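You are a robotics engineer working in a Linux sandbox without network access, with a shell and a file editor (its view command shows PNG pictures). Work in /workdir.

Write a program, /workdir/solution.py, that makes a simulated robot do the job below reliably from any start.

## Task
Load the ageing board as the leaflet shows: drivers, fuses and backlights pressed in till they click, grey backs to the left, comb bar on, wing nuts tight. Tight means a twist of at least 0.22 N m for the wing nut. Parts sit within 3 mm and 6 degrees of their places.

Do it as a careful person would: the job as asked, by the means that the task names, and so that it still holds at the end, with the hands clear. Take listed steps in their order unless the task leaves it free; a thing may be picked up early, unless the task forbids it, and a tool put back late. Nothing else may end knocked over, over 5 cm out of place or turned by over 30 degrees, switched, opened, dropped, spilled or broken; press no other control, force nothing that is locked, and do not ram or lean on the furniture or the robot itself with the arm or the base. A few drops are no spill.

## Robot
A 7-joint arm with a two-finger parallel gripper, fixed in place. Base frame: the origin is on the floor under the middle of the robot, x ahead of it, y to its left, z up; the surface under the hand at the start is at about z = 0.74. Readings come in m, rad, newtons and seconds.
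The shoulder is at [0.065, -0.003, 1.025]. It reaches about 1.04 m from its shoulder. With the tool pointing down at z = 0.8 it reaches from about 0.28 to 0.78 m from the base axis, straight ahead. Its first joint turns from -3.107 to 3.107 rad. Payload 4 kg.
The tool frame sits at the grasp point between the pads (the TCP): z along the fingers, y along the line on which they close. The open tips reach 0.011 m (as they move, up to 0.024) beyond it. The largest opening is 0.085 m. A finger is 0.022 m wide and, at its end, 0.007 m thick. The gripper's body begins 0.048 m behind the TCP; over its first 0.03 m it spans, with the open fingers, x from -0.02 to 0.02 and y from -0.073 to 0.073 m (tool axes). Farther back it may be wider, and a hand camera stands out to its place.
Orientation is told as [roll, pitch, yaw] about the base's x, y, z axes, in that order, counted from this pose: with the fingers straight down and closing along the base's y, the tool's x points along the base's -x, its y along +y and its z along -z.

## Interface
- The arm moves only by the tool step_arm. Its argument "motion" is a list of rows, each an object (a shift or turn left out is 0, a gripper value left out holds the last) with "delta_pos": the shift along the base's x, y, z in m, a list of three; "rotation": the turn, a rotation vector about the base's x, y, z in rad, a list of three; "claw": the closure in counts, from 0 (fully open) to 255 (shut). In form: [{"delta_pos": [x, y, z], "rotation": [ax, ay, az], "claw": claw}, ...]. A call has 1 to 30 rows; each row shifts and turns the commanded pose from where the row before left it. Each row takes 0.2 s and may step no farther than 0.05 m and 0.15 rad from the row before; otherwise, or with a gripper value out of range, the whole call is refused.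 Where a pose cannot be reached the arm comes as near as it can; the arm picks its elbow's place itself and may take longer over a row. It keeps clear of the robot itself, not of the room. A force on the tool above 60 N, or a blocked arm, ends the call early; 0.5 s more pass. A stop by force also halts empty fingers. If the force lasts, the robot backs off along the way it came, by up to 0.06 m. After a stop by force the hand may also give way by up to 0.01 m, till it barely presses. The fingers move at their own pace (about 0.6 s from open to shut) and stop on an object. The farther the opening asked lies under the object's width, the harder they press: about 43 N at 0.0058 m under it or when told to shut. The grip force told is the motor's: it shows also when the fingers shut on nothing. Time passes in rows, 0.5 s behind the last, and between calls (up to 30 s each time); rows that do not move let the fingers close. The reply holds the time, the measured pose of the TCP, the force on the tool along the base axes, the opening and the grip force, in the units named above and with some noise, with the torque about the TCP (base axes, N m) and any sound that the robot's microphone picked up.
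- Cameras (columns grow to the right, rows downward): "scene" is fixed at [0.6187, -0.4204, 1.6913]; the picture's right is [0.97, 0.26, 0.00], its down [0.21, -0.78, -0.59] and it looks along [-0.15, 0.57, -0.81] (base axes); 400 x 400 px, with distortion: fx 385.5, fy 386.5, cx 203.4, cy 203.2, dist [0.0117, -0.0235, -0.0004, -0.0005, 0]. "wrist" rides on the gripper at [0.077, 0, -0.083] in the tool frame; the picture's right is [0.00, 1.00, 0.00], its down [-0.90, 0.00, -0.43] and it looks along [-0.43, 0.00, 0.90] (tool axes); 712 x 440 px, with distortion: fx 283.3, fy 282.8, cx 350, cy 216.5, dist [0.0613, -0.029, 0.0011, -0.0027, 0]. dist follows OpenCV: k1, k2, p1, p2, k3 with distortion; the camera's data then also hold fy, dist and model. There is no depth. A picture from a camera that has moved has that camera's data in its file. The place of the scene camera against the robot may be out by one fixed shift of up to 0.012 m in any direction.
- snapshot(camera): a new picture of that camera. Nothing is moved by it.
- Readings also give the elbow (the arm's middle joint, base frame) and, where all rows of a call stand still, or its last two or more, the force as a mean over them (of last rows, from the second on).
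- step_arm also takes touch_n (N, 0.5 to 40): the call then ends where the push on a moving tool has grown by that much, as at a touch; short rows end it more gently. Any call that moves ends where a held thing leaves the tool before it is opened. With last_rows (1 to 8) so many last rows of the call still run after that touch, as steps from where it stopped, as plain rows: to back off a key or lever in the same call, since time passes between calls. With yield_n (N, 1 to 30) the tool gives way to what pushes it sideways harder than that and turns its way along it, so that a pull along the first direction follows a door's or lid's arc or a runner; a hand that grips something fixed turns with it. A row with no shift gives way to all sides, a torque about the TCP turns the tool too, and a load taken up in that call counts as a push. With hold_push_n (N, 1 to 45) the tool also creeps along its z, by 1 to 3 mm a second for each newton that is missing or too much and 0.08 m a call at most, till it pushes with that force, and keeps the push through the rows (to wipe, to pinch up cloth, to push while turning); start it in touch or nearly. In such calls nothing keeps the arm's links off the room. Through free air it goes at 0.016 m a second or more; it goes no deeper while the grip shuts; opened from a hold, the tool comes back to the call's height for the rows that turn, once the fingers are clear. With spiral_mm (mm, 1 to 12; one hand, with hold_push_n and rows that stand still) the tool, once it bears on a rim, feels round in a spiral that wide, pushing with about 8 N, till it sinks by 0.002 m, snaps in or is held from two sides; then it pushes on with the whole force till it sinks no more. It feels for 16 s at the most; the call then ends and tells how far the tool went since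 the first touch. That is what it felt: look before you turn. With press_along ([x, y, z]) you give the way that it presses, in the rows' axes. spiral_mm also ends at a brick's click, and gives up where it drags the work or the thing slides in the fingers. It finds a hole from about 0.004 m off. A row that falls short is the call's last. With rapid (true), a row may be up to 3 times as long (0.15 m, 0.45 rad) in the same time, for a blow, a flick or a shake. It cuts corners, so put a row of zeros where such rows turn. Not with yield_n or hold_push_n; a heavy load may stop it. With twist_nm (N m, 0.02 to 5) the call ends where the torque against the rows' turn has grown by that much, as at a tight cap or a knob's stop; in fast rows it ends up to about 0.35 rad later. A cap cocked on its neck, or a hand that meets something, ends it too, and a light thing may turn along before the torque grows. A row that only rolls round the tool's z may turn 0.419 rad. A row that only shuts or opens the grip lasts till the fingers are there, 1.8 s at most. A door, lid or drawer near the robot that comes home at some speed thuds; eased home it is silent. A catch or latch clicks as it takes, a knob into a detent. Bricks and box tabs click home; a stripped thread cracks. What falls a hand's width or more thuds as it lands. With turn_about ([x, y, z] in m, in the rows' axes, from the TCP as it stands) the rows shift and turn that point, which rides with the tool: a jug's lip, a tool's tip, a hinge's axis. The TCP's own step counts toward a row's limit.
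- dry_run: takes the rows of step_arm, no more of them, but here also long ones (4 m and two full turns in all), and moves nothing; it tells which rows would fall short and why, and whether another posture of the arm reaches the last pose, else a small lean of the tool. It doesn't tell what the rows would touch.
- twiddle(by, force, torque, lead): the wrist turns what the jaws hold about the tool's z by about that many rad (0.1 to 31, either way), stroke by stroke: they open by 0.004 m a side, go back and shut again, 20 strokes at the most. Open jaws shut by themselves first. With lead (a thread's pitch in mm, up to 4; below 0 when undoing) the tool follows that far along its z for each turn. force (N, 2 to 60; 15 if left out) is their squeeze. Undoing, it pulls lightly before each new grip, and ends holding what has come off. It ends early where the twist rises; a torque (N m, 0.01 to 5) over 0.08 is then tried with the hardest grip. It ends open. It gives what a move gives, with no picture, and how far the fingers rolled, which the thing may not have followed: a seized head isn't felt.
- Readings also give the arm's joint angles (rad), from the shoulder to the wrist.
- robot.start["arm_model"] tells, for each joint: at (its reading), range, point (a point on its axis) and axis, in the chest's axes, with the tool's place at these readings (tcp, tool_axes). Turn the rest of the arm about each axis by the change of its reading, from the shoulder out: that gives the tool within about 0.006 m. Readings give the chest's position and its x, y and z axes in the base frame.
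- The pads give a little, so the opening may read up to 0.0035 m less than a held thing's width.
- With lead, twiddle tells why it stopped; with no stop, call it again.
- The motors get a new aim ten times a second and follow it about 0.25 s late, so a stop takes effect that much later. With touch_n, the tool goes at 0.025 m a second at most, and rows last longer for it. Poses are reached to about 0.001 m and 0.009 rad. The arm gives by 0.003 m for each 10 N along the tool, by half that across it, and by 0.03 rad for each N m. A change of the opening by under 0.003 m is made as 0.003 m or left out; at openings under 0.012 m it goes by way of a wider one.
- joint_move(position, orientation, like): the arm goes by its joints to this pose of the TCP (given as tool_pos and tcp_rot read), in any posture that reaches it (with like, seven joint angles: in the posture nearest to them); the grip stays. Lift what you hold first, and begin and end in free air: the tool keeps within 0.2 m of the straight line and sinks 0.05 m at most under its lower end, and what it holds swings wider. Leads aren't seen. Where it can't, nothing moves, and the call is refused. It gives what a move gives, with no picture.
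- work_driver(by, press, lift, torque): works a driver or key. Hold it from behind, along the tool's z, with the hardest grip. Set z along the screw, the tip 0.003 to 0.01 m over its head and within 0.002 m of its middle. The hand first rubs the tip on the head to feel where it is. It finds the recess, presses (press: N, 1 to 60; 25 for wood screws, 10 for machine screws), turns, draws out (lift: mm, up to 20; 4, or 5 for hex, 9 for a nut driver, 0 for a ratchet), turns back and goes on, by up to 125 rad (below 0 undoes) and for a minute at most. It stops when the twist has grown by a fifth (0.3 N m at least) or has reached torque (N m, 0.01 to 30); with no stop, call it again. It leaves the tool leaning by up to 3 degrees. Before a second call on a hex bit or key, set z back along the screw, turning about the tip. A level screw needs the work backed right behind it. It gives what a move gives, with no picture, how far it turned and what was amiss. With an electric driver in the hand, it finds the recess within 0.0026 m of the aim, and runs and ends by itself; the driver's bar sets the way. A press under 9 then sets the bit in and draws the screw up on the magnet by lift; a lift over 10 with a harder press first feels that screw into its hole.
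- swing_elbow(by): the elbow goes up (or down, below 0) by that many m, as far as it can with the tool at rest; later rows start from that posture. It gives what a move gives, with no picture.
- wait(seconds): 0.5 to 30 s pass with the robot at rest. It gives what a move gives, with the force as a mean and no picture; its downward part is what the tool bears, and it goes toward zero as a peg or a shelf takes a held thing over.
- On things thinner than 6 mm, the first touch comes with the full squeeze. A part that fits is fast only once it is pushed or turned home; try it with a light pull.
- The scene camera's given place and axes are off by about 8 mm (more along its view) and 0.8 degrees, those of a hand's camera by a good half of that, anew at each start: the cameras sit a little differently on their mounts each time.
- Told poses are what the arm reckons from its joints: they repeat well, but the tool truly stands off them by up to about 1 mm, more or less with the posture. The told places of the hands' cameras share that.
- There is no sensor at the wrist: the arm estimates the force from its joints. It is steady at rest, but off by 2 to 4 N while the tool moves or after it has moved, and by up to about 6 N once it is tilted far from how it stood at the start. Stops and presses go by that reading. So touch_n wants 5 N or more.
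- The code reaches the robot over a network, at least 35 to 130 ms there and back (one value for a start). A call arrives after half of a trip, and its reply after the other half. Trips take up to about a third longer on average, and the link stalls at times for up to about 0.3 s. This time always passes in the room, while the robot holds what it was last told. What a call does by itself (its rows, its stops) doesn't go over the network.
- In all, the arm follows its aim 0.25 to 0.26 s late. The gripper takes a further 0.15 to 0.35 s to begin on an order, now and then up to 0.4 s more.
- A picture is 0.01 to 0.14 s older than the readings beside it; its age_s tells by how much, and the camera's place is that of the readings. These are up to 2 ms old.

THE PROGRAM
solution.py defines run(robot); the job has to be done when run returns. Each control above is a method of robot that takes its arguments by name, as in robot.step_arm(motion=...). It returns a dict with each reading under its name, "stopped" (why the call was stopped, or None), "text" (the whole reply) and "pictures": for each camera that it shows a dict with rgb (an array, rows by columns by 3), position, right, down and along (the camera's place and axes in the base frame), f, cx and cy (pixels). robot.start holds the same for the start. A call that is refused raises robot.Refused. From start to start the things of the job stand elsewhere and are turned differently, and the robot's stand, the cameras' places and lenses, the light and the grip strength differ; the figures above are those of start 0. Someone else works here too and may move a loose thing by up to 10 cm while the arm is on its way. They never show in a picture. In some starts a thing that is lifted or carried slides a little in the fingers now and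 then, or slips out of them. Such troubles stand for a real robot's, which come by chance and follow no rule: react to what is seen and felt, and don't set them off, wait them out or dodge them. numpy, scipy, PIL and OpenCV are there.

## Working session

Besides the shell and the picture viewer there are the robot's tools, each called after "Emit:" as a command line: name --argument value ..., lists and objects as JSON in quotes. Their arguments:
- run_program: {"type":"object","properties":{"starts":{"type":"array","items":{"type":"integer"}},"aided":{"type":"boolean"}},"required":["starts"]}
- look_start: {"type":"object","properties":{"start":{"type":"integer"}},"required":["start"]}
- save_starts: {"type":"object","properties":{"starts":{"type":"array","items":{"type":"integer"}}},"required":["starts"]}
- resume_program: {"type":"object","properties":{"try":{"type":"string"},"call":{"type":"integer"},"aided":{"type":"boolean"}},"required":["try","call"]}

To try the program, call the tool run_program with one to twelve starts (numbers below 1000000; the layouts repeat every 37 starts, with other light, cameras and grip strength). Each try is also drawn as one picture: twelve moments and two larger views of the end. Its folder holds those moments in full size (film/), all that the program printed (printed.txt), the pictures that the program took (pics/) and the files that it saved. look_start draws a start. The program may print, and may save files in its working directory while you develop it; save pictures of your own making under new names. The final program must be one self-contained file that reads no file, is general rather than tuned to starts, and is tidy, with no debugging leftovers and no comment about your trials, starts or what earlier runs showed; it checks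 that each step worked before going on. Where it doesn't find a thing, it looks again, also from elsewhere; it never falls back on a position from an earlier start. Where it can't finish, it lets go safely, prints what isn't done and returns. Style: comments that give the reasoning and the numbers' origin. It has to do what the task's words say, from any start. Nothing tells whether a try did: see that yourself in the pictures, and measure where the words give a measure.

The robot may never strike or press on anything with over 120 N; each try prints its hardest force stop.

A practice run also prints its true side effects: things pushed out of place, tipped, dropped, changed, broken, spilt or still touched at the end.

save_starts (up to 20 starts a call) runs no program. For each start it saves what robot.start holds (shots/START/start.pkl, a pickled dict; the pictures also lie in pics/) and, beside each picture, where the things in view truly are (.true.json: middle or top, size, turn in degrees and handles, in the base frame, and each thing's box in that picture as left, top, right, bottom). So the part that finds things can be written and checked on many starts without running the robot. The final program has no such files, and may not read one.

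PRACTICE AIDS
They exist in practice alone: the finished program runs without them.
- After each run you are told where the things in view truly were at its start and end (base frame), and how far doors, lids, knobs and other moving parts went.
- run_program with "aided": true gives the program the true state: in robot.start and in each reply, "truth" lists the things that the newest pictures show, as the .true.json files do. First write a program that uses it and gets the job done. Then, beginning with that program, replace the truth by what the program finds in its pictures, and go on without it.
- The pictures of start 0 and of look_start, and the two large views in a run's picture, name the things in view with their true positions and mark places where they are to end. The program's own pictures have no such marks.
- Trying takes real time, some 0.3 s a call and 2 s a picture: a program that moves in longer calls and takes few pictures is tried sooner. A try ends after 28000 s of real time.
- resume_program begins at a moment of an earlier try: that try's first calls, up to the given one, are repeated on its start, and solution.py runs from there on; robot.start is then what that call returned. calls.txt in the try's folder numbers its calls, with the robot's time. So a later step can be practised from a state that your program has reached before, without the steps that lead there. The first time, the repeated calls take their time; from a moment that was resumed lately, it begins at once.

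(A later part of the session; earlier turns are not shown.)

```bash
cd /workdir && cat src/20_fit.py src/30_arm.py
```

```text
# ---------------------------------------------------------------- pictures and model fitting

class View:
    """One picture, freed of lens distortion, with its camera and the hand's boxes at that time."""

    def __init__(self, picture, hand, gain, mount):
        self.f = np.array([picture["f"], picture.get("fy", picture["f"])], float)
        self.c = np.array([picture["cx"], picture["cy"]], float)
        rgb = np.asarray(picture["rgb"], np.float32)[:, :, :3] * np.float32(gain)
        self.shape = rgb.shape[:2]
        K = np.array([[self.f[0], 0, self.c[0]], [0, self.f[1], self.c[1]], [0, 0, 1]])
        maps = cv2.initUndistortRectifyMap(K, np.array(picture.get("dist", np.zeros(5)), float), None, K,
                                           self.shape[::-1], cv2.CV_32FC1)
        self.rgb = cv2.GaussianBlur(cv2.remap(rgb, *maps, cv2.INTER_CUBIC, borderMode=cv2.BORDER_REPLICATE),
                                    (0, 0), 0.6)
        self.filled = cv2.remap(np.ones(self.shape, np.uint8), *maps, cv2.INTER_NEAREST)
        axes = np.column_stack([picture["right"], picture["down"], picture["along"]])
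        self.told = Pose(picture["position"], Rotation.from_matrix(axes).as_matrix())
        self.pose, self.hand = self.told @ mount, hand

    def lens(self, points):
        """Pixels of points in the camera's frame."""
        return points[..., :2] / np.maximum(points[..., 2:], 1e-3) * self.f + self.c

    def pixels(self, points):
        return self.lens(self.pose.inv()(points))

    def sample(self, px, image, how=cv2.INTER_LINEAR):
        """The image's values at a table of pixels; 0 outside the picture."""
        px = np.clip(px, -9, 9999).astype(np.float32)
        return cv2.remap(image, px[..., 0], px[..., 1], how)

    def sees(self, px):
        return self.sample(px[None], self.filled, cv2.INTER_NEAREST)[0] > 0

    def paint(self, image, solids, value, rim=0):
        """Fills the outline of each convex solid with `value`, and 2 px either side of it with `rim`."""
        for corners in solids:
            seen = self.pose.inv()(corners)
            front, back = seen[seen[:, 2] > 0.01], seen[seen[:, 2] <= 0.01]
            if len(front):
                cuts = [a + (b - a) * (a[2] - 0.01) / (a[2] - b[2]) for a in front for b in back]
                hull = cv2.convexHull(np.rint(self.lens(np.vstack([front, *cuts]))).astype(np.int32))
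                cv2.fillConvexPoly(image, hull, value)
                cv2.polylines(image, [hull], True, rim, 4)


# What tells a solid from its surroundings: weights on red, green and blue whose sum is higher
# inside. ANY takes whatever change of colour is the strongest, LINE a thin bright line.
DARK, GREENER, REDDER = np.array([[-0.25, -0.5, -0.25], [-0.5, 1, -0.5], [1, -1, 0]])
PALER, LINE, ANY = np.array([[0.6, 0.2, 0.2], [0.4, 0.3, 0.3], [0, 0, 0]])


class Model:
    """The edges of a thing, made from convex solids given as (corners, contrast)."""

    def __init__(self, solids):
        edges, self.planes = [], []
        for corners, contrast in solids:
            hull = ConvexHull(corners)
            normals = hull.equations[:, :3]
            # Shrunk a little, so that a solid does not hide its own edges.
            self.planes.append(np.unique(hull.equations.round(6), axis=0) + [0, 0, 0, 0.15 * MM])
            for face, k in np.ndindex(*hull.neighbors.shape):
                other = hull.neighbors[face, k]
                if face < other and normals[face] @ normals[other] < 0.999:
                    a, b = corners[np.delete(hull.simplices[face], k)]
                    if (b - a) @ np.cross(normals[face], normals[other]) < 0:
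                        a, b = b, a         # anticlockwise round the first face
                    edges.append((a, b - a, normals[face], normals[other], contrast))
        self.start, self.run, self.first, self.second, self.contrast = map(np.array, zip(*edges))
        # Sharp edges between two faces in view show too, but with no known sign.
        self.crease = ((self.first * self.second).sum(1) < 0.3) & ~self.contrast.any(1)

    def outline(self, view, pose, screens, spacing):
        """Points on the edges that the view shows, with their directions and contrasts."""
        eye = pose.inv()(view.pose.p)
        first, second = (((eye - self.start) * normals).sum(1) > 0 for normals in (self.first, self.second))
        shown = np.nonzero((first != second) | (first & self.crease))[0]
        sight = self.start[shown] + self.run[shown] / 2 - eye
        lengths = np.linalg.norm(np.cross(self.run[shown], sight), axis=1) / (sight ** 2).sum(1) * view.f[0]
        ends = np.cumsum(lengths)
        at = np.arange(spacing / 2, ends[-1], spacing)
        k = np.searchsorted(ends, at)
        share, edge = 1 - (ends[k] - at) / lengths[k], shown[k]
        points = self.start[edge] + share[:, None] * self.run[edge]
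        # Blur rounds a corner, so the last 1.5 px of a long edge are left out.
        keep = (np.minimum(share, 1 - share) * lengths[k] > 1.5) | (lengths[k] < 8)
        keep &= ~blocked(eye, points, self.planes)
        keep &= ~blocked(view.pose.p, pose(points), (view.hand + screens).planes())
        run = self.run[edge] * np.where(first[edge], 1, -1)[:, None]
        return points[keep], run[keep], self.contrast[edge[keep]]


def blocked(eye, points, solids):
    """Which points are hidden from the eye by convex solids, each given by its planes."""
    if not solids:
        return np.zeros(len(points), bool)
    planes, starts = np.vstack(solids), np.cumsum([0] + [len(s) for s in solids[:-1]])
    rate = (points - eye) @ planes[:, :3].T + 1e-12
    cut = -(planes[:, :3] @ eye + planes[:, 3]) / rate
    enters = np.maximum.reduceat(np.where(rate < 0, cut, -np.inf), starts, axis=1)
    leaves = np.minimum.reduceat(np.where(rate > 0, cut, np.inf), starts, axis=1)
    return ((enters < leaves) & (enters > 0) & (enters < 1)).any(1)


def find_edges(view, model, pose, screens, reach, spacing):
    """Looks up to `reach` px across the model's outline for the edge that belongs there.

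    Returns the outline points where one was found, with their normals and the edges' pixels,
    and the number of outline points in view.
    """
    points, run, weights = model.outline(view, pose, screens, spacing)
    px = view.pixels(pose(points))
    along = view.pixels(pose(points + 1e-3 * run)) - px
    along /= np.linalg.norm(along, axis=1, keepdims=True) + 1e-12
    normal = np.column_stack([-along[:, 1], along[:, 0]])
    ok = view.sees(px + (reach + 2) * normal) & view.sees(px - (reach + 2) * normal) if len(px) else []
    points, weights, px, along, normal = (a[ok] for a in (points, weights, px, along, normal))
    if not len(px):
        return (points, normal, px), 0
    steps = np.arange(-reach - 2, reach + 2.01, 0.5)
    across = px[:, None] + steps[None, :, None] * normal[:, None]
    colour = np.mean([view.sample(across + s * along[:, None], view.rgb) for s in (-1, 0, 1)], axis=0)
    drop = (colour[:, 2:-6] + colour[:, 3:-5] - colour[:, 5:-3] - colour[:, 6:-2]) / 3
    ridge = colour[:, 4:-4] - (colour[:, 1:-7] + colour[:, 7:-1]) / 2
    score = np.einsum("nsc,nc->ns", np.where((weights == LINE).all(1)[:, None, None], ridge, drop), weights)
    score = np.where(weights.any(1)[:, None], score, np.linalg.norm(drop, axis=2) / np.sqrt(2))
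    steps = steps[4:-4]
    peak = np.zeros_like(score)
    peak[:, 1:-1] = score[:, 1:-1] * ((score[:, 1:-1] >= score[:, :-2]) & (score[:, 1:-1] > score[:, 2:]))
    # Of several edges the nearer one wins, unless the other is much the stronger.
    best = np.clip(np.argmax(np.sqrt(np.maximum(peak, 0)) * (1 - 0.5 * (steps / reach) ** 2), axis=1),
                   1, len(steps) - 2)
    n = np.arange(len(px))
    before, top, after = score[n, best - 1], score[n, best], score[n, best + 1]
    offset = steps[best] + 0.25 * np.clip((before - after) / np.minimum(before - 2 * top + after, -1e-6), -1, 1)
    ok = peak[n, best] > 4      # grey levels per px; the grain stays under 3
    return (points[ok], normal[ok], (px + offset[:, None] * normal)[ok]), len(px)


def fit(views, model, place, sigma, reaches, screens=Boxes.around(), spacing=3.0):
    """Fits the numbers x of place(x, k), the model's pose for view k, to the pictures' edges.

    sigma is how far each number is expected to lie from 0; `screens` may hide the model.
    Returns x and the share of the visible outline that ends within 1 px of an edge.
    """
    sigma = np.asarray(sigma, float)
    x, share = np.zeros(len(sigma)), 0.0
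    for reach in reaches:
        found = [find_edges(v, model, place(x, k), screens, reach, spacing) for k, v in enumerate(views)]

        def misses(x):
            return np.concatenate([((views[k].pixels(place(x, k)(points)) - edge) * normal).sum(1)
                                   for k, ((points, normal, edge), _) in enumerate(found)])

        miss = misses(x)
        if len(miss) < 8:
            return x, 0.0
        slope = np.column_stack([(misses(x + d) - miss) / 0.01 for d in np.diag(sigma * 0.01)])
        step = np.zeros(len(x))
        for scale in np.geomspace(reach / 2, max(reach / 8, 0.4), 6):
            # Cauchy weights drop edges that belong to something else. Neighbouring points
            # share their errors, so each counts as if good to 1 px only.
            weight = 1 / (1 + ((miss + slope @ step) / scale) ** 2)
            step = -np.linalg.solve(slope.T @ (slope * weight[:, None]) + np.eye(len(x)),
                                    slope.T @ (miss * weight) + x / sigma)
        x = x + step * sigma
        share = (np.abs(miss + slope @ step) < 1).sum() / sum(n for _, n in found)
    return x, share


def fit_pose(views, model, guess, shift, swing, reaches, pivot=np.zeros(3), axes=np.eye(3), **options):
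    """Fits a model's pose. It is expected within `shift` (mm) of the guess along the given axes,
    and within `swing` (degrees) about them, turning on the model's point `pivot`."""
    about = guess(pivot)

    def place(x, _=None):
        return guess.turned(axes @ x[3:], about).shifted(axes @ x[:3])

    x, share = fit(views, model, place, np.concatenate([mm(*shift), np.multiply(swing, DEG)]), reaches, **options)
    return place(x), share


# ---------------------------------------------------------------- the arm

TOOL_DOWN = np.diag([-1.0, 1.0, -1.0])      # the tool's axes at roll = pitch = yaw = 0
FULL_OPEN = 0.0853
WRIST = 0.31                                # from the TCP back to where the wrist bends (arm_model)
CAMERA = np.array([0.077, 0.0, -0.083])     # the hand camera's place in the tool frame


def tip_reach(width):
    """How far the finger tips stand beyond the TCP. The fingers swing on 57.5 mm links, which
    gives the stated 11 mm when open and 24 mm when shut."""
    return np.sqrt(0.0575 ** 2 - (width / 2 - 0.0056) ** 2) - 0.033


def hand_boxes(width):
    """The hand in the tool frame: pads, two steps for the slanting links behind each, the upper
    links; then the gripper's body, the wrist, the camera, and the arm's own camera housing."""
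    y, tip = width / 2 / MM, tip_reach(width) / MM
    fingers = [box((-x, x), (s * (y + inner), s * (y + outer)), (back, front)) for s in (-1, 1)
               for x, inner, outer, back, front in ((11, 0, 7.5, tip - 38, tip), (13.5, 3, 16, tip - 26, tip - 16),
                                                    (13.5, 3, 25, tip - 38, tip - 26), (20, 1, 34, -48, tip - 38))]
    return Boxes.around(*fingers, box((-20, 20), (-73, 73), (-78, -48)), box((-46, 46), (-46, 46), (-360, -78)),
                        box((40, 102), (-25, 25), (-112, -60)), box((40, 86), (-45, 45), (-190, -135)))


def hand_axes(side, lean=0.0):
    """Tool axes with the camera on the level side `side`; lean > 0 swings the fingers that way."""
    x = level(side)
    y = np.cross(-UP, x)
    return turn(y * lean) @ np.column_stack([x, y, -UP])


def stance(pose):
    """The yaw and lean of hand_axes that come nearest to the pose, and the turn left over."""
    side = level(np.cross(pose.y, -UP))
    lean = np.arctan2(pose.z @ side, -pose.z[2])
    return bearing(side), lean, hand_axes(side, lean).T @ pose.R


def sweep(a, b, step=0.045, swing=0.14):
    """Poses on the way from a to b. The hand yaws the way round that keeps its camera from
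    passing the robot's side, where the last joint ends."""
    ends = []
    for pose in (a, b):
        yaw, lean, rest = stance(pose)
        out = bearing(pose.p - WRIST * pose.z)
        ends.append(np.concatenate([pose.p, [out + wrap(yaw - out), lean], Rotation.from_matrix(rest).as_rotvec()]))
    d = ends[1] - ends[0]
    n = int(max(np.linalg.norm(d[:3]) / step, (np.hypot(d[3], d[4]) + np.linalg.norm(d[5:])) / swing)) + 1
    return [Pose(e[:3], hand_axes(heading(e[3]), e[4]) @ turn(e[5:])) for e in np.linspace(*ends, n + 1)[1:]]


class Kinematics:
    """The arm's joints, from the model that the robot gives at the start."""

    def __init__(self, start):
        model = start["arm_model"]
        chest = Pose(start["chest position"], np.array(start["chest axes"]).T)
        self.zero = np.array(model["at"])
        self.low, self.high = np.array(model["range"]).T
        self.points, self.axes = chest(model["point"]), np.array(model["axis"]) @ chest.R.T
        self.tool = chest @ Pose(model["tcp"], np.array(model["tool_axes"]).T)

    def forward(self, q):
        """The tool's pose, and a point on each joint's axis with that axis."""
        R, p = np.eye(3), np.zeros(3)
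        points, axes = np.empty((7, 3)), np.empty((7, 3))
        for k in range(7):
            points[k], axes[k] = R @ self.points[k] + p, R @ self.axes[k]
            R = R @ turn(self.axes[k] * (q[k] - self.zero[k]))
            p = points[k] - R @ self.points[k]
        return Pose(p, R) @ self.tool, points, axes

    def solve(self, goal, seed, margin=0.12):
        """Joint angles near `seed` that reach the goal with the elbow up, or None."""
        q = np.array(seed, float)
        low, high = self.low + margin, self.high - margin
        low[3] += 0.25          # a nearly straight elbow cannot follow small corrections
        for _ in range(40):
            tool, points, axes = self.forward(q)
            miss = np.concatenate([goal.p - tool.p, 0.3 * cv2.Rodrigues(goal.R @ tool.R.T)[0][:, 0]])
            J = np.vstack([np.cross(axes, tool.p - points).T, 0.3 * axes.T])
            over = np.clip(q, low, high) - q
            pull = np.where(over != 0, 0.3, 0.0)
            pull[2] += 2e-5     # the third joint swings the elbow out, and is best left at 0
            want = np.where(over != 0, over, -q)
            step = np.linalg.solve(J.T @ J + np.diag(pull + 2e-4), J.T @ miss + pull * want)
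            q += step * min(1, 0.4 / (np.abs(step).max() + 1e-9))
            if np.abs(step).max() < 4e-3:
                break
        ok = np.linalg.norm(miss) < 2e-3 and np.abs(over).max() < 0.03 and abs(q[2]) < 1.1
        return q if ok else None

    def posture(self, goal):
        """The elbow-up posture that reaches the goal, or None. It is found by leaning the hand
        over from straight down, so that the wrist never has to flip."""
        yaw, lean, rest = stance(goal)
        wrist = goal.p - WRIST * goal.z
        if not 0.24 < np.linalg.norm(wrist - self.points[1]) < 0.73:    # upper arm 0.42, forearm 0.314
            return None
        q = np.array([bearing(wrist), 0.5, 0, 1.5, 0, 1.1, 0])
        tool, _, axes = self.forward(q)
        q[6] = np.arctan2(np.cross(tool.x, heading(yaw)) @ axes[6], tool.x @ heading(yaw))
        for share in np.linspace(0, 1, 1 + int(np.ceil(abs(lean) / 0.2))) if abs(lean) > 0.01 else (1.0,):
            R = hand_axes(heading(yaw), share * lean) @ rest
            q = self.solve(Pose(wrist + WRIST * R[:, 2], R), q)
            if q is None:
                return None
        return q

    @staticmethod
    def strain(q):
        """Grows as the elbow swings out or straightens and as the wrist nears its limits."""
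        return (q[2] ** 2 + 0.05 * (q[4] ** 2 + q[6] ** 2) + 2 * max(abs(q[6]) - 2.4, 0)
                + 2 * max(abs(q[5]) - 1.7, 0) + 2 * max(0.7 - q[3], 0) + 2 * max(q[3] - 2.25, 0))


class Arm:
    """Moves by poses instead of rows, and keeps the last readings.

    The arm follows its commanded pose with a dead band of 1 mm and 0.009 rad. Rows are counted
    from that commanded pose, so it is tracked here as `aim`; counting from the measured pose
    would add the dead band twice.
    """

    def __init__(self, robot):
        self.robot, self.reply = robot, robot.start
        self.kinematics = Kinematics(robot.start)
        self.aim = self.pose

    @property
    def pose(self):
        return Pose(self.reply["tool_pos"],
                    Rotation.from_euler("xyz", self.reply["tcp_rot"]).as_matrix() @ TOOL_DOWN)

    @property
    def joints(self):
        return np.array(self.reply["joint angles"])

    @property
    def width(self):
        return self.reply["width"]

    @property
    def force(self):
        return np.array(self.reply.get("mean force", self.reply["contact_force"]))

    def call(self, name, **arguments):
        try:
            self.reply = getattr(self.robot, name)(**arguments)
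        except self.robot.Refused as refusal:
            raise Trouble(f"{name} was refused: {refusal}") from None
        return self.reply["stopped"]

    def rows(self, rows, **options):
        """Runs rows in as many calls as they need. Returns why it stopped early, or None."""
        for k in range(0, len(rows), 30):
            for row in rows[k:k + 30]:
                self.aim = self.aim.nudged(row.get("delta_pos", [0.0] * 3) + row.get("rotation", [0.0] * 3))
            stopped = self.call("step_arm", motion=rows[k:k + 30], **options)
            off = np.concatenate([self.pose.p - self.aim.p, turn_between(self.aim.R, self.pose.R)])
            if stopped or "hold_push_n" in options or np.linalg.norm(off[:3]) > 4 * MM:
                self.aim = self.pose
            elif any(np.any(row.get("delta_pos", 0)) for row in rows):
                self.aim = self.aim.nudged(0.25 * off)      # follows a slow drift, not the dead band
            if stopped:
                return stopped
        return None

    def path(self, poses, step=0.048, swing=0.148):
        """Rows from the commanded pose through the given poses in straight lines."""
        rows, last = [], self.aim
        for pose in poses:
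            shift, rotation = pose.p - last.p, turn_between(last.R, pose.R)
            n = int(max(np.linalg.norm(shift) / step, np.linalg.norm(rotation) / swing)) + 1
            rows += [{"delta_pos": (shift / n).tolist(), "rotation": (rotation / n).tolist()}] * n
            last = pose
        return rows

    def move(self, *poses, step=0.048, opening=None, **options):
        rows = self.path(poses, step)
        if opening is not None:
            rows[0] = dict(rows[0], claw=self.claw(opening))
        return self.rows(rows, **options)

    def joint_move(self, pose, like):
        angles = Rotation.from_matrix(pose.R @ TOOL_DOWN).as_euler("xyz")
        self.call("joint_move", position=pose.p.tolist(), orientation=angles.tolist(), like=like.tolist())
        self.aim = self.pose

    @staticmethod
    def claw(opening):
        return int(np.clip(round((FULL_OPEN - opening) * 3000), 0, 255))    # 3 counts to the mm

    def grip(self, opening):
        self.rows([{"claw": self.claw(opening)}, {"delta_pos": [0.0, 0.0, 0.0]}])
```

```bash
cd /workdir && cat src/40_things.py src/50_bench.py
```

```text
# ---------------------------------------------------------------- the things of the job
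# All sizes are in mm, measured in the hand camera's pictures by fitting these same models.
# A fixture's frame lies in the middle of its top, with x to the right and y away from the robot.

COLOURS = ("white", "green", "orange")      # the leaflet's order
ZONES = (-78, 0, 78)
CARD_SOCKETS = [x + dx for x in ZONES for dx in (-26, 0, 26)]
STUDS = (-140, 140)
BOARD_HEIGHT, PLATE_HEIGHT = 21.5, 4        # of the tops over the table
SOCKET_HEIGHT, STUD_HEIGHT = 10, 106


def centred(x, y, half_x, half_y, zs):
    return box((x - half_x, x + half_x), (y - half_y, y + half_y), zs)


class Fixture:
    """A thing that stays put: its model, the box it stands on, and the boxes of what stands on that."""

    def __init__(self, marks, base, fittings):
        self.model, self.base, self.fittings = Model(marks), Boxes.around(base), Boxes.around(*fittings)


SOCKETS = ([centred(x - 17, -37, 11.3, 3.15, (0, SOCKET_HEIGHT)) for x in ZONES]
           + [centred(x + 19, -37, 10.5, 2.85, (0, SOCKET_HEIGHT)) for x in ZONES]
           + [centred(x, 23, 4.1, 13.3, (0, SOCKET_HEIGHT)) for x in CARD_SOCKETS])
STRIPES = [centred(x, -9.1, 37, 3.1, (-0.02, 0)) for x in ZONES]
PRINT = centred(0, 0, 150, 60, (-0.02, 0))
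BOARD = Fixture([(s, DARK) for s in SOCKETS] + [(PRINT, GREENER)]
                + [(centred(x, -5, 37.25, 50.9, (-0.02, 0)), LINE) for x in ZONES],
                centred(0, 0, 159, 65, (-BOARD_HEIGHT, 0)),
                SOCKETS + [rod(x, 18, (0, STUD_HEIGHT), 4) for x in STUDS]
                + [centred(x, 0, 10, 40, (-BOARD_HEIGHT, -15)) for x in (-166, 166)])      # its feet

PLATE_TOP, RACK_TOP = centred(0, 0, 87.85, 107.3, (-PLATE_HEIGHT, 0)), centred(0, 0, 97.8, 111.8, (-PLATE_HEIGHT, 0))
FUSE_HOLDERS, TUBE_PLACES = [(x, -30.6) for x in (-55, 0, 55)], [(x, 74.4) for x in (-40, 40)]
CARD_HOLDERS = list(itertools.product((65, 0, -65), (-75, 0, 75)))
PLATE = Fixture([(PLATE_TOP, REDDER)], PLATE_TOP,
                [centred(x, y, 11.8, 3.7, (0, 10)) for x in (-55, 0, 55) for y in (18, -30.6)]
                + [rod(x, -77.5, (0, 5), 3.5) for x in (-40, 40)]                           # pegs
                + [rod(x, y, (0, 2), 4) for x in (-80, 80) for y in (-99, 99)])             # screws
RACK = Fixture([(RACK_TOP, REDDER)], RACK_TOP,
               [centred(x, y, 5.2, 22.7, (0, 24.5)) for x, y in CARD_HOLDERS]
               + [rod(x, y, (0, 2), 4) for x in (-90, 90) for y in (-104, 104)])

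# The leaflet is an A3 panel that leans back by 30 degrees on a flat foot. Its frame lies on the
# table under the middle of its lower edge.
PANEL = Boxes.around(box((-211, 211), (0, 300), (-6, 0))).at(Pose(mm(0, 0, 5), turn(EX * 60 * DEG)))
LEAFLET = Model([(PANEL.corners()[0], PALER)])
LEAFLET_BOXES = PANEL + Boxes.around(box((-211, 211), (0, 200), (0, 6)))


class Kind:
    """A kind of part. Its frame has the origin under its foot, z up as it is fitted, x its long way.

    grips: (axis to close along, width, point to hold, how far the pads may reach past that point).
    rests: the turns from upright (rotation vectors in degrees) in which it can lie on a flat top.
    twins: the number of turns about z that leave it the same.
    slant: how far from its z the hand may point when it is fitted, in degrees.
    """

    def __init__(self, name, solids, grips, rests, twins, slant):
        self.name, self.slant = name, slant * DEG
        self.model, self.boxes = Model([(s, ANY) for s in solids]), Boxes.around(*solids)
        self.corners = np.vstack(solids)
        self.middle = (self.corners.min(0) + self.corners.max(0)) / 2
        self.grips = [(axis, width * MM, mm(*point), bite * MM) for axis, width, point, bite in grips]
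        self.rests = [turn(np.multiply(r, DEG)) for r in rests]
        self.twins = [flat_pose((0, 0, 0), a) for a in np.arange(twins) * 2 * np.pi / twins]

    def resting(self, R, point):
        """The pose with axes R that has its middle over `point` and its lowest corner level with it."""
        return pose_with(R, self.middle, point - UP * ((self.corners - self.middle) @ R[2]).min())


WING = [(8.1, 2.4), (12.15, 3.3), (18.8, 13.1), (17.6, 20.2), (12.3, 20.2), (6.9, 11.65)]
DRIVER = Kind("driver", [centred(0, 0, 11.8, 6.75, (8.1, 29.8)), centred(0, 0, 8, 0.6, (0, 8.1))],
              [(EX, 24, (0, 0, 20), 9), (EY, 14, (0, 0, 20), 9), (UP, 30, (0, 0, 15), 6)],
              [(90, 0, 0), (0, 90, 0), (180, 0, 0)], twins=2, slant=60)
FUSE = Kind("fuse", [centred(0, 0, 9.5, 2.5, (7, 20)), centred(0, 0, 7.3, 0.4, (0, 7))],
            [(EY, 5, (0, 0, 15.5), 5.5), (EX, 19, (0, 0, 14.5), 4)],
            [(90, 0, 0), (0, 90, 0), (180, 0, 0)], twins=2, slant=60)
# A backlight's grey back is on its +y side; its tab is 5 mm off the middle, so it has no twin.
CARD = Kind("backlight", [centred(0, 0, 19, 1.5, (8, 85)), centred(5, 0, 10, 0.6, (0, 8))],
            [(EX, 38, (0, 0, 76), 8), (EY, 3, (0, 0, 76), 7)],
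            [(90, 0, 0), (-90, 0, 0)], twins=1, slant=75)
TUBE = Kind("spacer tube", [rod(0, 0, (0, 82), 9)], [(EX, 18, (0, 0, 72), 8)],
            [(0, 0, 0), (90, 0, 0)], twins=12, slant=75)
BAR = Kind("comb bar", [centred(0, 0, 153, 12, (0, 14))], [(EY, 24, (0, 0, 10.5), 3.5)],
           [(0, 0, 0)], twins=2, slant=25)
NUT = Kind("wing nut", [rod(0, 0, (0, 10.4), 8)] + [mm(*[(s * x, y, z) for x, z in WING for y in (-2, 2)])
                                                     for s in (-1, 1)],
           [(EX, 37.6, (0, 0, 14.5), 8)],
           [(0, 0, 0), (90, 0, 0), (121.4, 0, 0), (180, 0, 0)], twins=2, slant=3)


class Part:
    def __init__(self, kind, colour, pose=None):
        self.kind, self.colour, self.pose = kind, colour, pose
        self.fitted = False

    @property
    def middle(self):
        return self.pose(self.kind.middle)

    def __str__(self):
        return f"{self.colour} {self.kind.name}"


# ---------------------------------------------------------------- what is where

# Colours after balancing a picture so that the table top shows as TABLE_COLOUR.
TABLE_COLOUR, BROWN, PRINT_GREEN = np.array([[46, 100, 88], [128, 104, 82], [50, 118, 72]], float)
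PAINTS = {"white": (1, 1, 1), "green": (0.48, 1, 0.48), "orange": (1, 0.6, 0.16),
          "purple": (0.62, 0.36, 1), "blue": (0.25, 0.45, 1)}


def colour_scores(rgb):
    """How near each colour is in hue to each of PAINTS, as cosines."""
    rgb = np.asarray(rgb) / (np.linalg.norm(rgb, axis=-1, keepdims=True) + 1e-6)
    return rgb @ np.array([unit(paint) for paint in PAINTS.values()]).T


def colour_at(views, points, screens=Boxes.around()):
    """The median colour of some points over the views that show them; black if none does."""
    seen = []
    for view in views:
        px = view.pixels(points)
        shown = view.sees(px) & ~blocked(view.pose.p, points, (view.hand + screens).planes())
        seen.extend(view.sample(px[None], view.rgb)[0][shown])
    return np.median(seen, axis=0) if seen else np.zeros(3)


def disc(diameter):
    return cv2.getStructuringElement(cv2.MORPH_ELLIPSE, (int(diameter) | 1,) * 2)


def grid(frame, half_x, half_y, cell):
    """A table of points on the frame's level plane."""
    x, y = np.meshgrid(np.arange(-half_x, half_x, cell), np.arange(-half_y, half_y, cell))
    return frame(np.dstack([x, y, 0 * x]))


def coverage(views, points, test):
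    """For each point the share of the views showing it in which its colour passes the test."""
    passed, shown = np.zeros((2, *points.shape[:2]), np.float32)
    for view in views:
        clear = view.filled.copy()
        view.paint(clear, view.hand.corners(), 0)
        px = view.pixels(points)
        clear = view.sample(px, clear, cv2.INTER_NEAREST)
        passed += clear * test(*view.sample(px, view.rgb).transpose(2, 0, 1))
        shown += clear
    return passed / np.maximum(shown, 1)


def find_patch(cover, points, inside, outside, yaws):
    """Slides and turns a stencil over the map, for the most cover inside and the least outside.

    inside and outside are lists of solids seen from above. Returns the stencil's pose and the
    mean cover inside less that outside.
    """
    step, best = points[0, 1] - points[0, 0], (-1.0, None)
    cell, size = np.linalg.norm(step), np.abs(np.vstack(outside)).max() * 1.42
    x, y = np.meshgrid(*[np.arange(-int(size / cell), int(size / cell) + 1) * cell] * 2)
    spots = np.column_stack([x.ravel(), y.ravel(), 0 * x.ravel()])
    for yaw in yaws:
        inner, outer = (Boxes.around(*solids).grown(UP).at(flat_pose((0, 0, 0), yaw - bearing(step))).holds(spots)
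                        for solids in (inside, outside))
        outer &= ~inner
        stencil = (inner / inner.sum() - outer / outer.sum()).reshape(x.shape).astype(np.float32)
        _, score, _, (col, row) = cv2.minMaxLoc(cv2.filter2D(cover, -1, stencil, borderType=cv2.BORDER_CONSTANT))
        if score > best[0]:
            best = score, flat_pose(points[row, col], yaw)
    return best[1], best[0]


def with_rim(solid):
    """A solid's corners pushed 20 mm outwards."""
    return solid + np.sign(solid) * 20 * MM


class Bench:
    """The places of the fixtures and the parts, and the specks: small cells in which something
    lies that has not been recognised yet."""

    CELL = 2 * MM

    def __init__(self):
        self.table = 0.74       # the task's figure, until the board has been measured
        self.board = self.plate = self.rack = self.leaflet = None
        self.parts, self.zone_colours = [], ()
        self.specks, self.speck_colours = np.zeros((0, 3)), np.zeros(0, int)
        self.open_top = np.zeros((0, 3))

    # Finding the fixtures.

    def find_board(self, views):
        """The print is greener than the table and has less blue in it."""
        points = grid(flat_pose([*views[0].pose.p[:2], self.table + BOARD_HEIGHT * MM]), 0.8, 0.8, 5 * MM)
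        cover = coverage(views, points, lambda r, g, b: (g > 1.2 * r) & (b < 0.76 * g))
        guess, score = find_patch(cover, points, [PRINT], [with_rim(PRINT)], np.arange(0, 180, 3) * DEG)
        if score < 0.35:
            return False
        fits = [fit_pose(views, BOARD.model, guess @ flat_pose((0, 0, 0), yaw), (10, 10, 4), (0.3, 0.3, 3),
                         (8, 6, 4, 3, 2)) for yaw in (0, np.pi)]
        self.board, share = max(fits, key=lambda f: f[1])
        return share > 0.4

    def find_surroundings(self, views):
        """The two brown plates and the leaflet. All stand about square to the board."""
        points = grid(flat_pose([*self.board.p[:2], self.table + PLATE_HEIGHT * MM], bearing(self.board.x)),
                      0.7, 0.5, 4 * MM)
        yaws = bearing(self.board.x) + np.arange(-24, 25, 3) * DEG
        brown = coverage(views, points, lambda r, g, b: (r > 1.08 * g) & (g > 1.05 * b))
        purple = coverage(views, points + 15 * MM * UP, lambda r, g, b: (b > 1.5 * g) & (r > 1.2 * g))
        plates = []
        for _ in range(2):
            pose, score = find_patch(brown, points, [PLATE_TOP], [with_rim(PLATE_TOP)], yaws)
            if score < 0.3:
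                return False
            near = span(points - pose.p) < 0.16
            brown[near] = 0
            plates.append((purple[near].sum(), pose))
        (_, self.rack), (_, self.plate) = sorted(plates, key=lambda p: p[0])       # the fuses are on the plate
        pale = coverage(views, points, lambda r, g, b: (r > 0.8 * g) & (b > 0.8 * g))
        self.leaflet, score = find_patch(pale, points - PLATE_HEIGHT * MM * UP, [box((-211, 211), (0, 60), (0, 1))],
                                         [box((-241, 241), (-30, 30), (0, 1))], yaws)
        return score > 0.3 and self.fit_surroundings(views, (16, 12, 8, 5, 3))

    def fit_surroundings(self, views, reaches):
        shares = []
        for name, model, z in (("plate", PLATE.model, PLATE_HEIGHT), ("rack", RACK.model, PLATE_HEIGHT),
                               ("leaflet", LEAFLET, 0)):
            guess = getattr(self, name)
            pose, share = fit_pose(views, model, guess.raised(self.table + z * MM - guess.p[2]),
                                   (15, 15, 0.5), (0.05, 0.05, 4), reaches, spacing=6)
            setattr(self, name, pose)
            shares.append(share)
        return min(shares) > 0.1

    def calibrate(self, views):
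        """Fits the board's pose together with the true seat of the camera on the hand, which is
        some 5 mm and half a degree from the told one. Returns that correction."""
        def place(x, k):
            # Moving the camera comes to the same as moving the board the other way.
            return views[k].pose @ (views[k].told @ Pose().nudged(x[:6])).inv() @ self.board.nudged(x[6:])

        sigma = [*mm(6, 6, 6), 0.01, 0.01, 0.01, *mm(10, 10, 5), 0.002, 0.002, 0.03]
        x, share = fit(views, BOARD.model, place, sigma, (12, 10, 8, 6, 4, 3, 2, 2), spacing=6)
        if share < 0.5:
            raise Trouble("the board does not look the same from all sides")
        self.board, mount = self.board.nudged(x[6:]), Pose().nudged(x[:6])
        self.table = self.board.p[2] - BOARD_HEIGHT * MM
        for view in views:
            view.pose = view.told @ mount
        return mount

    def take_stock(self, views):
        """Reads the zones' colours, and enters the parts that stand in their holders."""
        stripes = [colour_scores(colour_at(views, self.board(mm(*[(x + d, -9.1, 0) for d in (-20, 0, 20)]))))
                   for x in ZONES]
        order = max(itertools.permutations(range(3)), key=lambda o: sum(s[k] for s, k in zip(stripes, o)))
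        self.zone_colours = [COLOURS[k] for k in order]
        self.parts = [Part(FUSE, "purple", self.plate @ flat_pose(mm(x, y - 1, 3))) for x, y in FUSE_HOLDERS]
        self.parts += [Part(TUBE, "white", self.plate @ flat_pose(mm(x, y, 0))) for x, y in TUBE_PLACES]
        cards = [Part(CARD, None, self.rack @ flat_pose(mm(x, y, 0), 90 * DEG)) for x, y in CARD_HOLDERS]
        screens = Boxes.join(CARD.boxes.at(card.pose) for card in cards)
        for card in cards:
            # One face is the grey back. A coloured face tells the colour and the way round; a
            # white backlight's way round shows by its tab once it is out of the rack.
            faces = [colour_scores(colour_at(views, card.pose(mm(*[(x, y, 70) for x in (-8, 0, 8)])), screens))[:3]
                     for y in (-2, 2)]
            front = max((0, 1), key=lambda k: faces[k][1:].max() - faces[k][0])
            card.colour = COLOURS[faces[front].argmax()]
            if front and card.colour != "white":
                card.pose = card.pose @ flat_pose((0, 0, 0), np.pi)
        self.parts += cards

    # The room that things take up.

    def tops(self):
        """The boxes that parts can lie on."""
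        return Boxes.join([PLATE.base.at(self.plate), RACK.base.at(self.rack), BOARD.base.at(self.board)])

    def height_under(self, points):
        """The height of the table, plate or board under each point."""
        heights, tops = np.full(len(points), self.table), self.tops()
        for k, pose in enumerate((self.plate, self.rack, self.board)):
            heights[tops[[k]].grown(UP).holds(points)] = pose.p[2]
        return heights

    def known(self, but=None):
        """The boxes of everything recognised that stands on the tops, but for one part."""
        return Boxes.join([BOARD.fittings.at(self.board), PLATE.fittings.at(self.plate), RACK.fittings.at(self.rack),
                           LEAFLET_BOXES.at(self.leaflet)]
                          + [p.kind.boxes.at(p.pose) for p in self.parts if p is not but and p.pose])

    def obstacles(self, but=None, margin=1.5 * MM):
        """What the hand must keep out of. A speck counts as 16 mm high, like a lying nut."""
        ground = Boxes.around(box((-2000, 2000), (-2000, 2000), (-50, 0))).at(flat_pose(UP * self.table))
        if self.leaflet is None:
            return ground.grown(UP * 0.28)      # until the leaflet is found, it may be anywhere
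        count = len(self.specks)
        specks = Boxes(self.specks + 8 * MM * UP, np.tile(np.eye(3), (count, 1, 1)), np.tile(mm(2, 2, 8), (count, 1)))
        return (ground + self.tops()).grown(0.3 * MM) + (self.known(but) + specks).grown(margin)

    # Finding loose things.

    def strangeness(self, view, points, on_board):
        """How far the view's colour at each point is from that of the bare top in any light.
        NaN where something known is in the way."""
        top = view.filled.copy()
        view.paint(top, self.tops().corners()[:2], 2, rim=4)
        view.paint(top, self.tops().corners()[2:], 0)
        view.paint(top, [self.board(PRINT)], 3)
        view.paint(top, [self.board(s) for s in STRIPES], 0)
        view.paint(top, (self.known() + view.hand).corners(), 0)
        px = view.pixels(points)
        top = view.sample(px, top * view.filled, cv2.INTER_NEAREST)
        rgb = view.sample(px, view.rgb)
        off = []
        for bare in (TABLE_COLOUR, BROWN, PRINT_GREEN):
            light = np.clip(rgb @ bare / (bare @ bare), 0, 1.35)       # shadows darken without limit
            off.append(np.linalg.norm(rgb - light[..., None] * bare, axis=2))
        off = np.choose(top, [np.nan, *off, np.minimum(off[0], off[1])])
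        return np.where((top == 3) == on_board, off, np.nan), rgb

    def map_specks(self, views, frame, half_x, half_y):
        """Renews the specks in a rectangle. Glare wanders from view to view and things do not,
        so a cell holds something only if it looks strange in every view that shows it."""
        points = grid(frame, half_x, half_y, self.CELL)
        points[..., 2] = self.height_under(points.reshape(-1, 3)).reshape(points.shape[:2])
        on_board = points[..., 2] > self.table + 15 * MM
        off, rgb = map(np.array, zip(*(self.strangeness(v, points + 4 * MM * UP, on_board) for v in views)))
        shown = ~np.isnan(off)
        seen = shown.sum(0) >= 2
        strange = (seen & (np.where(shown, off, np.inf).min(0) > 24)).astype(np.uint8)
        # What is wider than any part is the floor beside the table.
        floor = cv2.morphologyEx(strange | ~shown.any(0), cv2.MORPH_OPEN, disc(60 * MM / self.CELL)) & strange
        floor = cv2.dilate(floor, disc(5))
        strange = cv2.morphologyEx(strange & (1 - floor), cv2.MORPH_OPEN, np.ones((2, 2)))
        if not len(self.open_top):
            _, regions = cv2.connectedComponents(cv2.erode(1 - floor, disc(5)) & cv2.dilate(seen.astype(np.uint8), disc(9)))
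            table = regions == np.bincount(regions[regions > 0]).argmax()
            inland = cv2.erode(table.astype(np.uint8), disc(70 * MM / self.CELL), borderValue=0)[::10, ::10]
            self.open_top = points[::10, ::10][inland > 0]
            strange &= cv2.dilate(table.astype(np.uint8), disc(5))
        cells = np.rint((frame.inv()(self.specks)[:, :2] + [half_x, half_y]) / self.CELL).astype(int)
        within = ((cells >= 0) & (cells < seen.shape[::-1])).all(1)
        stale = within & seen[cells[:, 1] * within, cells[:, 0] * within]
        rows, cols = (2 * k for k in np.nonzero(strange[::2, ::2]))
        colours = np.nanmedian(np.where(shown[:, rows, cols, None], rgb[:, rows, cols], np.nan), axis=0)
        self.specks = np.vstack([self.specks[~stale], points[rows, cols]])
        self.speck_colours = np.concatenate([self.speck_colours[~stale], colour_scores(colours).argmax(-1)])
        self.debug = (np.where(shown, off, np.inf).min(0), strange, floor, seen)
```

```bash
cd /workdir && cat exp/dev.py exp/dbg.py exp/e6.py exp/t2.py
```

```text
import pickle,glob,sys,time
for f in sorted(glob.glob('/workdir/src/*.py')): exec(compile(open(f).read(),f,'exec'))
np.set_printoptions(suppress=True,linewidth=170,precision=3)
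def loadlog(run): return pickle.load(open(f'/workdir/runs/{run}/log.pkl','rb'))
def rpose(r): return Pose(r['tool_pos'],Rotation.from_euler('xyz',r['tcp_rot']).as_matrix()@TOOL_DOWN)
def mkview(l,gain=1,mount=Pose()): return View(l[1],hand_boxes(l[2]['width'])[:9].at(rpose(l[2])),gain,mount)
def draw(view,model,pose,s=2,crop=None,col=(0,0,255),im=None,screens=Boxes.around(),mid=None):
    if im is None: im=cv2.resize(np.clip(view.rgb[:,:,::-1],0,255).astype('u1'),None,fx=s,fy=s,interpolation=cv2.INTER_CUBIC)
    pts,_,_=model.outline(view,pose,screens,1.0)
    for p in view.pixels(pose(pts)):
        q=np.rint((p+0.5)*s-0.5).astype(int)
        if 0<=q[0]<im.shape[1] and 0<=q[1]<im.shape[0]: im[q[1],q[0]]=col
    if crop:
        c=(view.pixels(pose(model.start.mean(0) if mid is None else mid))*s).astype(int); im=cv2.copyMakeBorder(im,crop,crop,crop,crop,0)
        c=np.clip(c,0,[im.shape[1]-2*crop,im.shape[0]-2*crop]); im=im[c[1]:c[1]+2*crop,c[0]:c[0]+2*crop]
    return im
def montage(ims,cols,out='/workdir/v/a.png'):
    ims=[cv2.cvtColor(i,cv2.COLOR_GRAY2BGR) if i.ndim==2 else i for i in ims]
    h=max(i.shape[0] for i in ims); w=max(i.shape[1] for i in ims)
    ims=[cv2.copyMakeBorder(i,0,h-i.shape[0],0,w-i.shape[1],0) for i in ims]
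    cols=min(cols,len(ims))
    while len(ims)%cols: ims.append(np.zeros_like(ims[0]))
    cv2.imwrite(out,np.vstack([np.hstack(ims[i:i+cols]) for i in range(0,len(ims),cols)]))
def pp(P): return '%s %s'%(np.round(P.p*1e3,1),np.round(Rotation.from_matrix(P.R).as_euler('ZYX',degrees=True),1))
import warnings; warnings.filterwarnings('ignore',message='Gimbal')


import pickle
LOG=[]
_call=Arm.call
def _dbg(self,name,**a):
    s=_call(self,name,**a); r=self.reply
    known=('mean force','time_s','tool_pos','tcp_rot','contact_force','wrist_torque','width','grasp_force','joint angles','elbow','chest','joints allow')
    extra=[l for l in r['text'].split('\n') if not l.startswith(known)]
    print('  %s%s t=%.1f p=%s r=%s F=%s T=%s w=%.1f g=%.0f'%(name[:4],{k:v for k,v in a.items() if k not in('motion','position','orientation','like')} or '',r['time_s'],np.round(np.array(r['tool_pos'])*1e3,1).tolist(),r['tcp_rot'],r['contact_force'],r['wrist_torque'][2],r['width']*1e3,r['grasp_force']),'q',np.round(r['joint angles'],1).tolist() if name=='joint_move' else '',extra or '',[k for k in r if not k.startswith(known) and k not in('stopped','text','pictures','truth')] or '')
    return s
Arm.call=_dbg
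def snap(arm,tag,cam='wrist'):
    r=arm.robot.snapshot(camera=cam); LOG.append((tag,r['pictures'][cam],{k:v for k,v in arm.reply.items() if k not in('pictures','truth')},r.get('truth')))
    print('snap',len(LOG)-1,tag); pickle.dump(LOG,open('log.pkl','wb')); return r
def truth(r,name):
    for t in r.get('truth') or []:
        if name in t['name']: print('   TRUTH',{k:v for k,v in t.items() if k not in('box','size')})
def jm(arm,pose):
    arm.joint_move(pose,arm.kinematics.posture(pose))
def tv(arm,pose,**k):
    print('  want q',arm.kinematics.posture(pose)); arm.move(*sweep(arm.aim,pose),**k); print('  got q',arm.joints)
def at(point,R,local): return Pose(np.array(point)-R@np.array(local),R)
CAM=np.array([0.077,0,-0.083])
B=flat_pose([0.4901,-0.100,0.7616],-np.pi/2); PL=flat_pose([0.4778,-0.405,0.744],-np.pi/2); RK=flat_pose([0.470,0.220,0.744],-np.pi/2)
np.set_printoptions(suppress=True,precision=2)
SWEET=np.array([-np.sin(11*DEG),0,np.cos(11*DEG)])
def look_pose(a,point,height):
    for lean in (12,22,32,42,0,-10,-20):
        R=hand_axes(point,lean*DEG); d=R@SWEET
        P=at(point-d*height/-d[2],R,CAMERA)
        q=a.kinematics.posture(P)
        if q is not None and a.kinematics.strain(q)<0.3: return P
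def find_board(v):
    c=cv2.GaussianBlur(v.rgb,(0,0),1.2)+4; r,g,b=c.transpose(2,0,1)
    tab=np.median(c[(g>1.5*r)&(g>30)],axis=0)
    pcb=((b/g<tab[2]/tab[1]-0.15)&(g>1.25*r)).astype('u1')
    pcb=cv2.morphologyEx(pcb,cv2.MORPH_CLOSE,np.ones((5,5)))
    n,lab,st,_=cv2.connectedComponentsWithStats(pcb); k=1+st[1:,4].argmax()
    pts=v.on_plane(np.argwhere(lab==k)[:,::-1],0.7615)[:,:2]
    (x,y),(w,h),ang=cv2.minAreaRect(pts.astype('f4')*1000); ang=ang*DEG+(np.pi/2 if h>w else 0)
    if np.cross(heading(ang),[x,y,0])[2]<0: ang+=np.pi
    print('board',x,y,w,h,wrap(ang)/DEG)
    return flat_pose([x*MM,y*MM,0.7615],ang)
def run(robot):
    a=Arm(robot)
    jm(a,look_pose(a,np.array([0.55,0.1,0.74]),0.55))
    r=snap(a,'high'); Bd=find_board(View(r['pictures']['wrist']))
    for u,v in ((-0.3,-0.12),(-0.25,0.1),(0,0.1),(0,-0.12),(0.22,-0.12),(0.22,0.12),(0.42,0.12),(0.42,-0.12)):
        P=look_pose(a,Bd([u,v,-0.02]),0.42)
        print(u,v,None if P is None else (P.p,stance(P)[1]/DEG))
        if P is not None: a.move(*sweep(a.aim,P)); snap(a,'survey')
    for u,side,lean,h in ((0.03,-90,15,0.25),(0.0,0,0,0.23),(-0.03,90,15,0.25),(0,0,25,0.2)):
        R=hand_axes(turn(UP*side*DEG)@Bd.y,lean*DEG); d=R@SWEET
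        P=at(Bd([u,-0.01,0])-d*h/-d[2],R,CAMERA)
        if a.pose.p[2]>1.0: a.move(*sweep(a.aim,P.shifted(UP*0.12)))
        a.move(*sweep(a.aim,P)); snap(a,'cal')
    a.move(a.aim.shifted(UP*0.1))
exec(open('/workdir/exp/dev.py').read())
def gain_of(pic):
    c=np.asarray(pic['rgb'],float).reshape(-1,3); r,g,b=c.T
    return TABLE_COLOUR/np.median(c[(g>1.5*r)&(b>0.72*g)&(b<1.1*g)&(g>25)],axis=0)
def survey(run):
    L=loadlog(run); t=time.time(); b=Bench()
    Vs=[mkview(l,gain_of(l[1])) for l in L]
    ok=b.find_board(Vs[:1]); print(run,'board',ok,pp(b.board),'%.1fs'%(time.time()-t))
    ok=b.find_surroundings(Vs[:9]); print(' surr',ok,pp(b.plate),pp(b.rack),pp(b.leaflet),'%.1fs'%(time.time()-t))
    m=b.calibrate(Vs); print(' cal',pp(m),pp(b.board),'%.1fs'%(time.time()-t))
    b.fit_surroundings(Vs,(8,5,3,2)); print(' rel',pp(b.board.inv()@b.plate),pp(b.board.inv()@b.rack),pp(b.board.inv()@b.leaflet))
    b.take_stock(Vs); print(' ',b.zone_colours,[p.colour[0]+('' if p.pose.y@b.board.x<0 else '!') for p in b.parts if p.kind is CARD])
    b.map_specks(Vs,flat_pose(b.board([0.05,0,0]),bearing(b.board.x)),0.65,0.38); print(' specks',len(b.specks),'%.1fs'%(time.time()-t))
    return b,Vs,L
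def specmap(b,half_x=0.65,half_y=0.38):
    off,strange,floor,seen=b.debug
    im=cv2.cvtColor(np.clip(np.nan_to_num(off,posinf=0)*3,0,255).astype('u1'),cv2.COLOR_GRAY2BGR); im[floor>0]//=3; im[~seen]=(60,0,0)
    f=flat_pose(b.board([0.05,0,0]),bearing(b.board.x))
    for p in b.open_top:
        c=np.rint((f.inv()(p)[:2]+[half_x,half_y])/b.CELL).astype(int); im[c[1],c[0]]=(0,255,255)
    for p,k in zip(b.specks,b.speck_colours):
        c=np.rint((f.inv()(p)[:2]+[half_x,half_y])/b.CELL).astype(int); im[c[1]:c[1]+2,c[0]:c[0]+2]=[(0,0,255),(0,255,0),(0,140,255),(255,0,255),(255,120,0)][k]
    return im[::-1].copy()
if __name__=='__main__':
    montage([specmap(survey(f'010_start{s}')[0]) for s in (0,5,2,7)],2)
```

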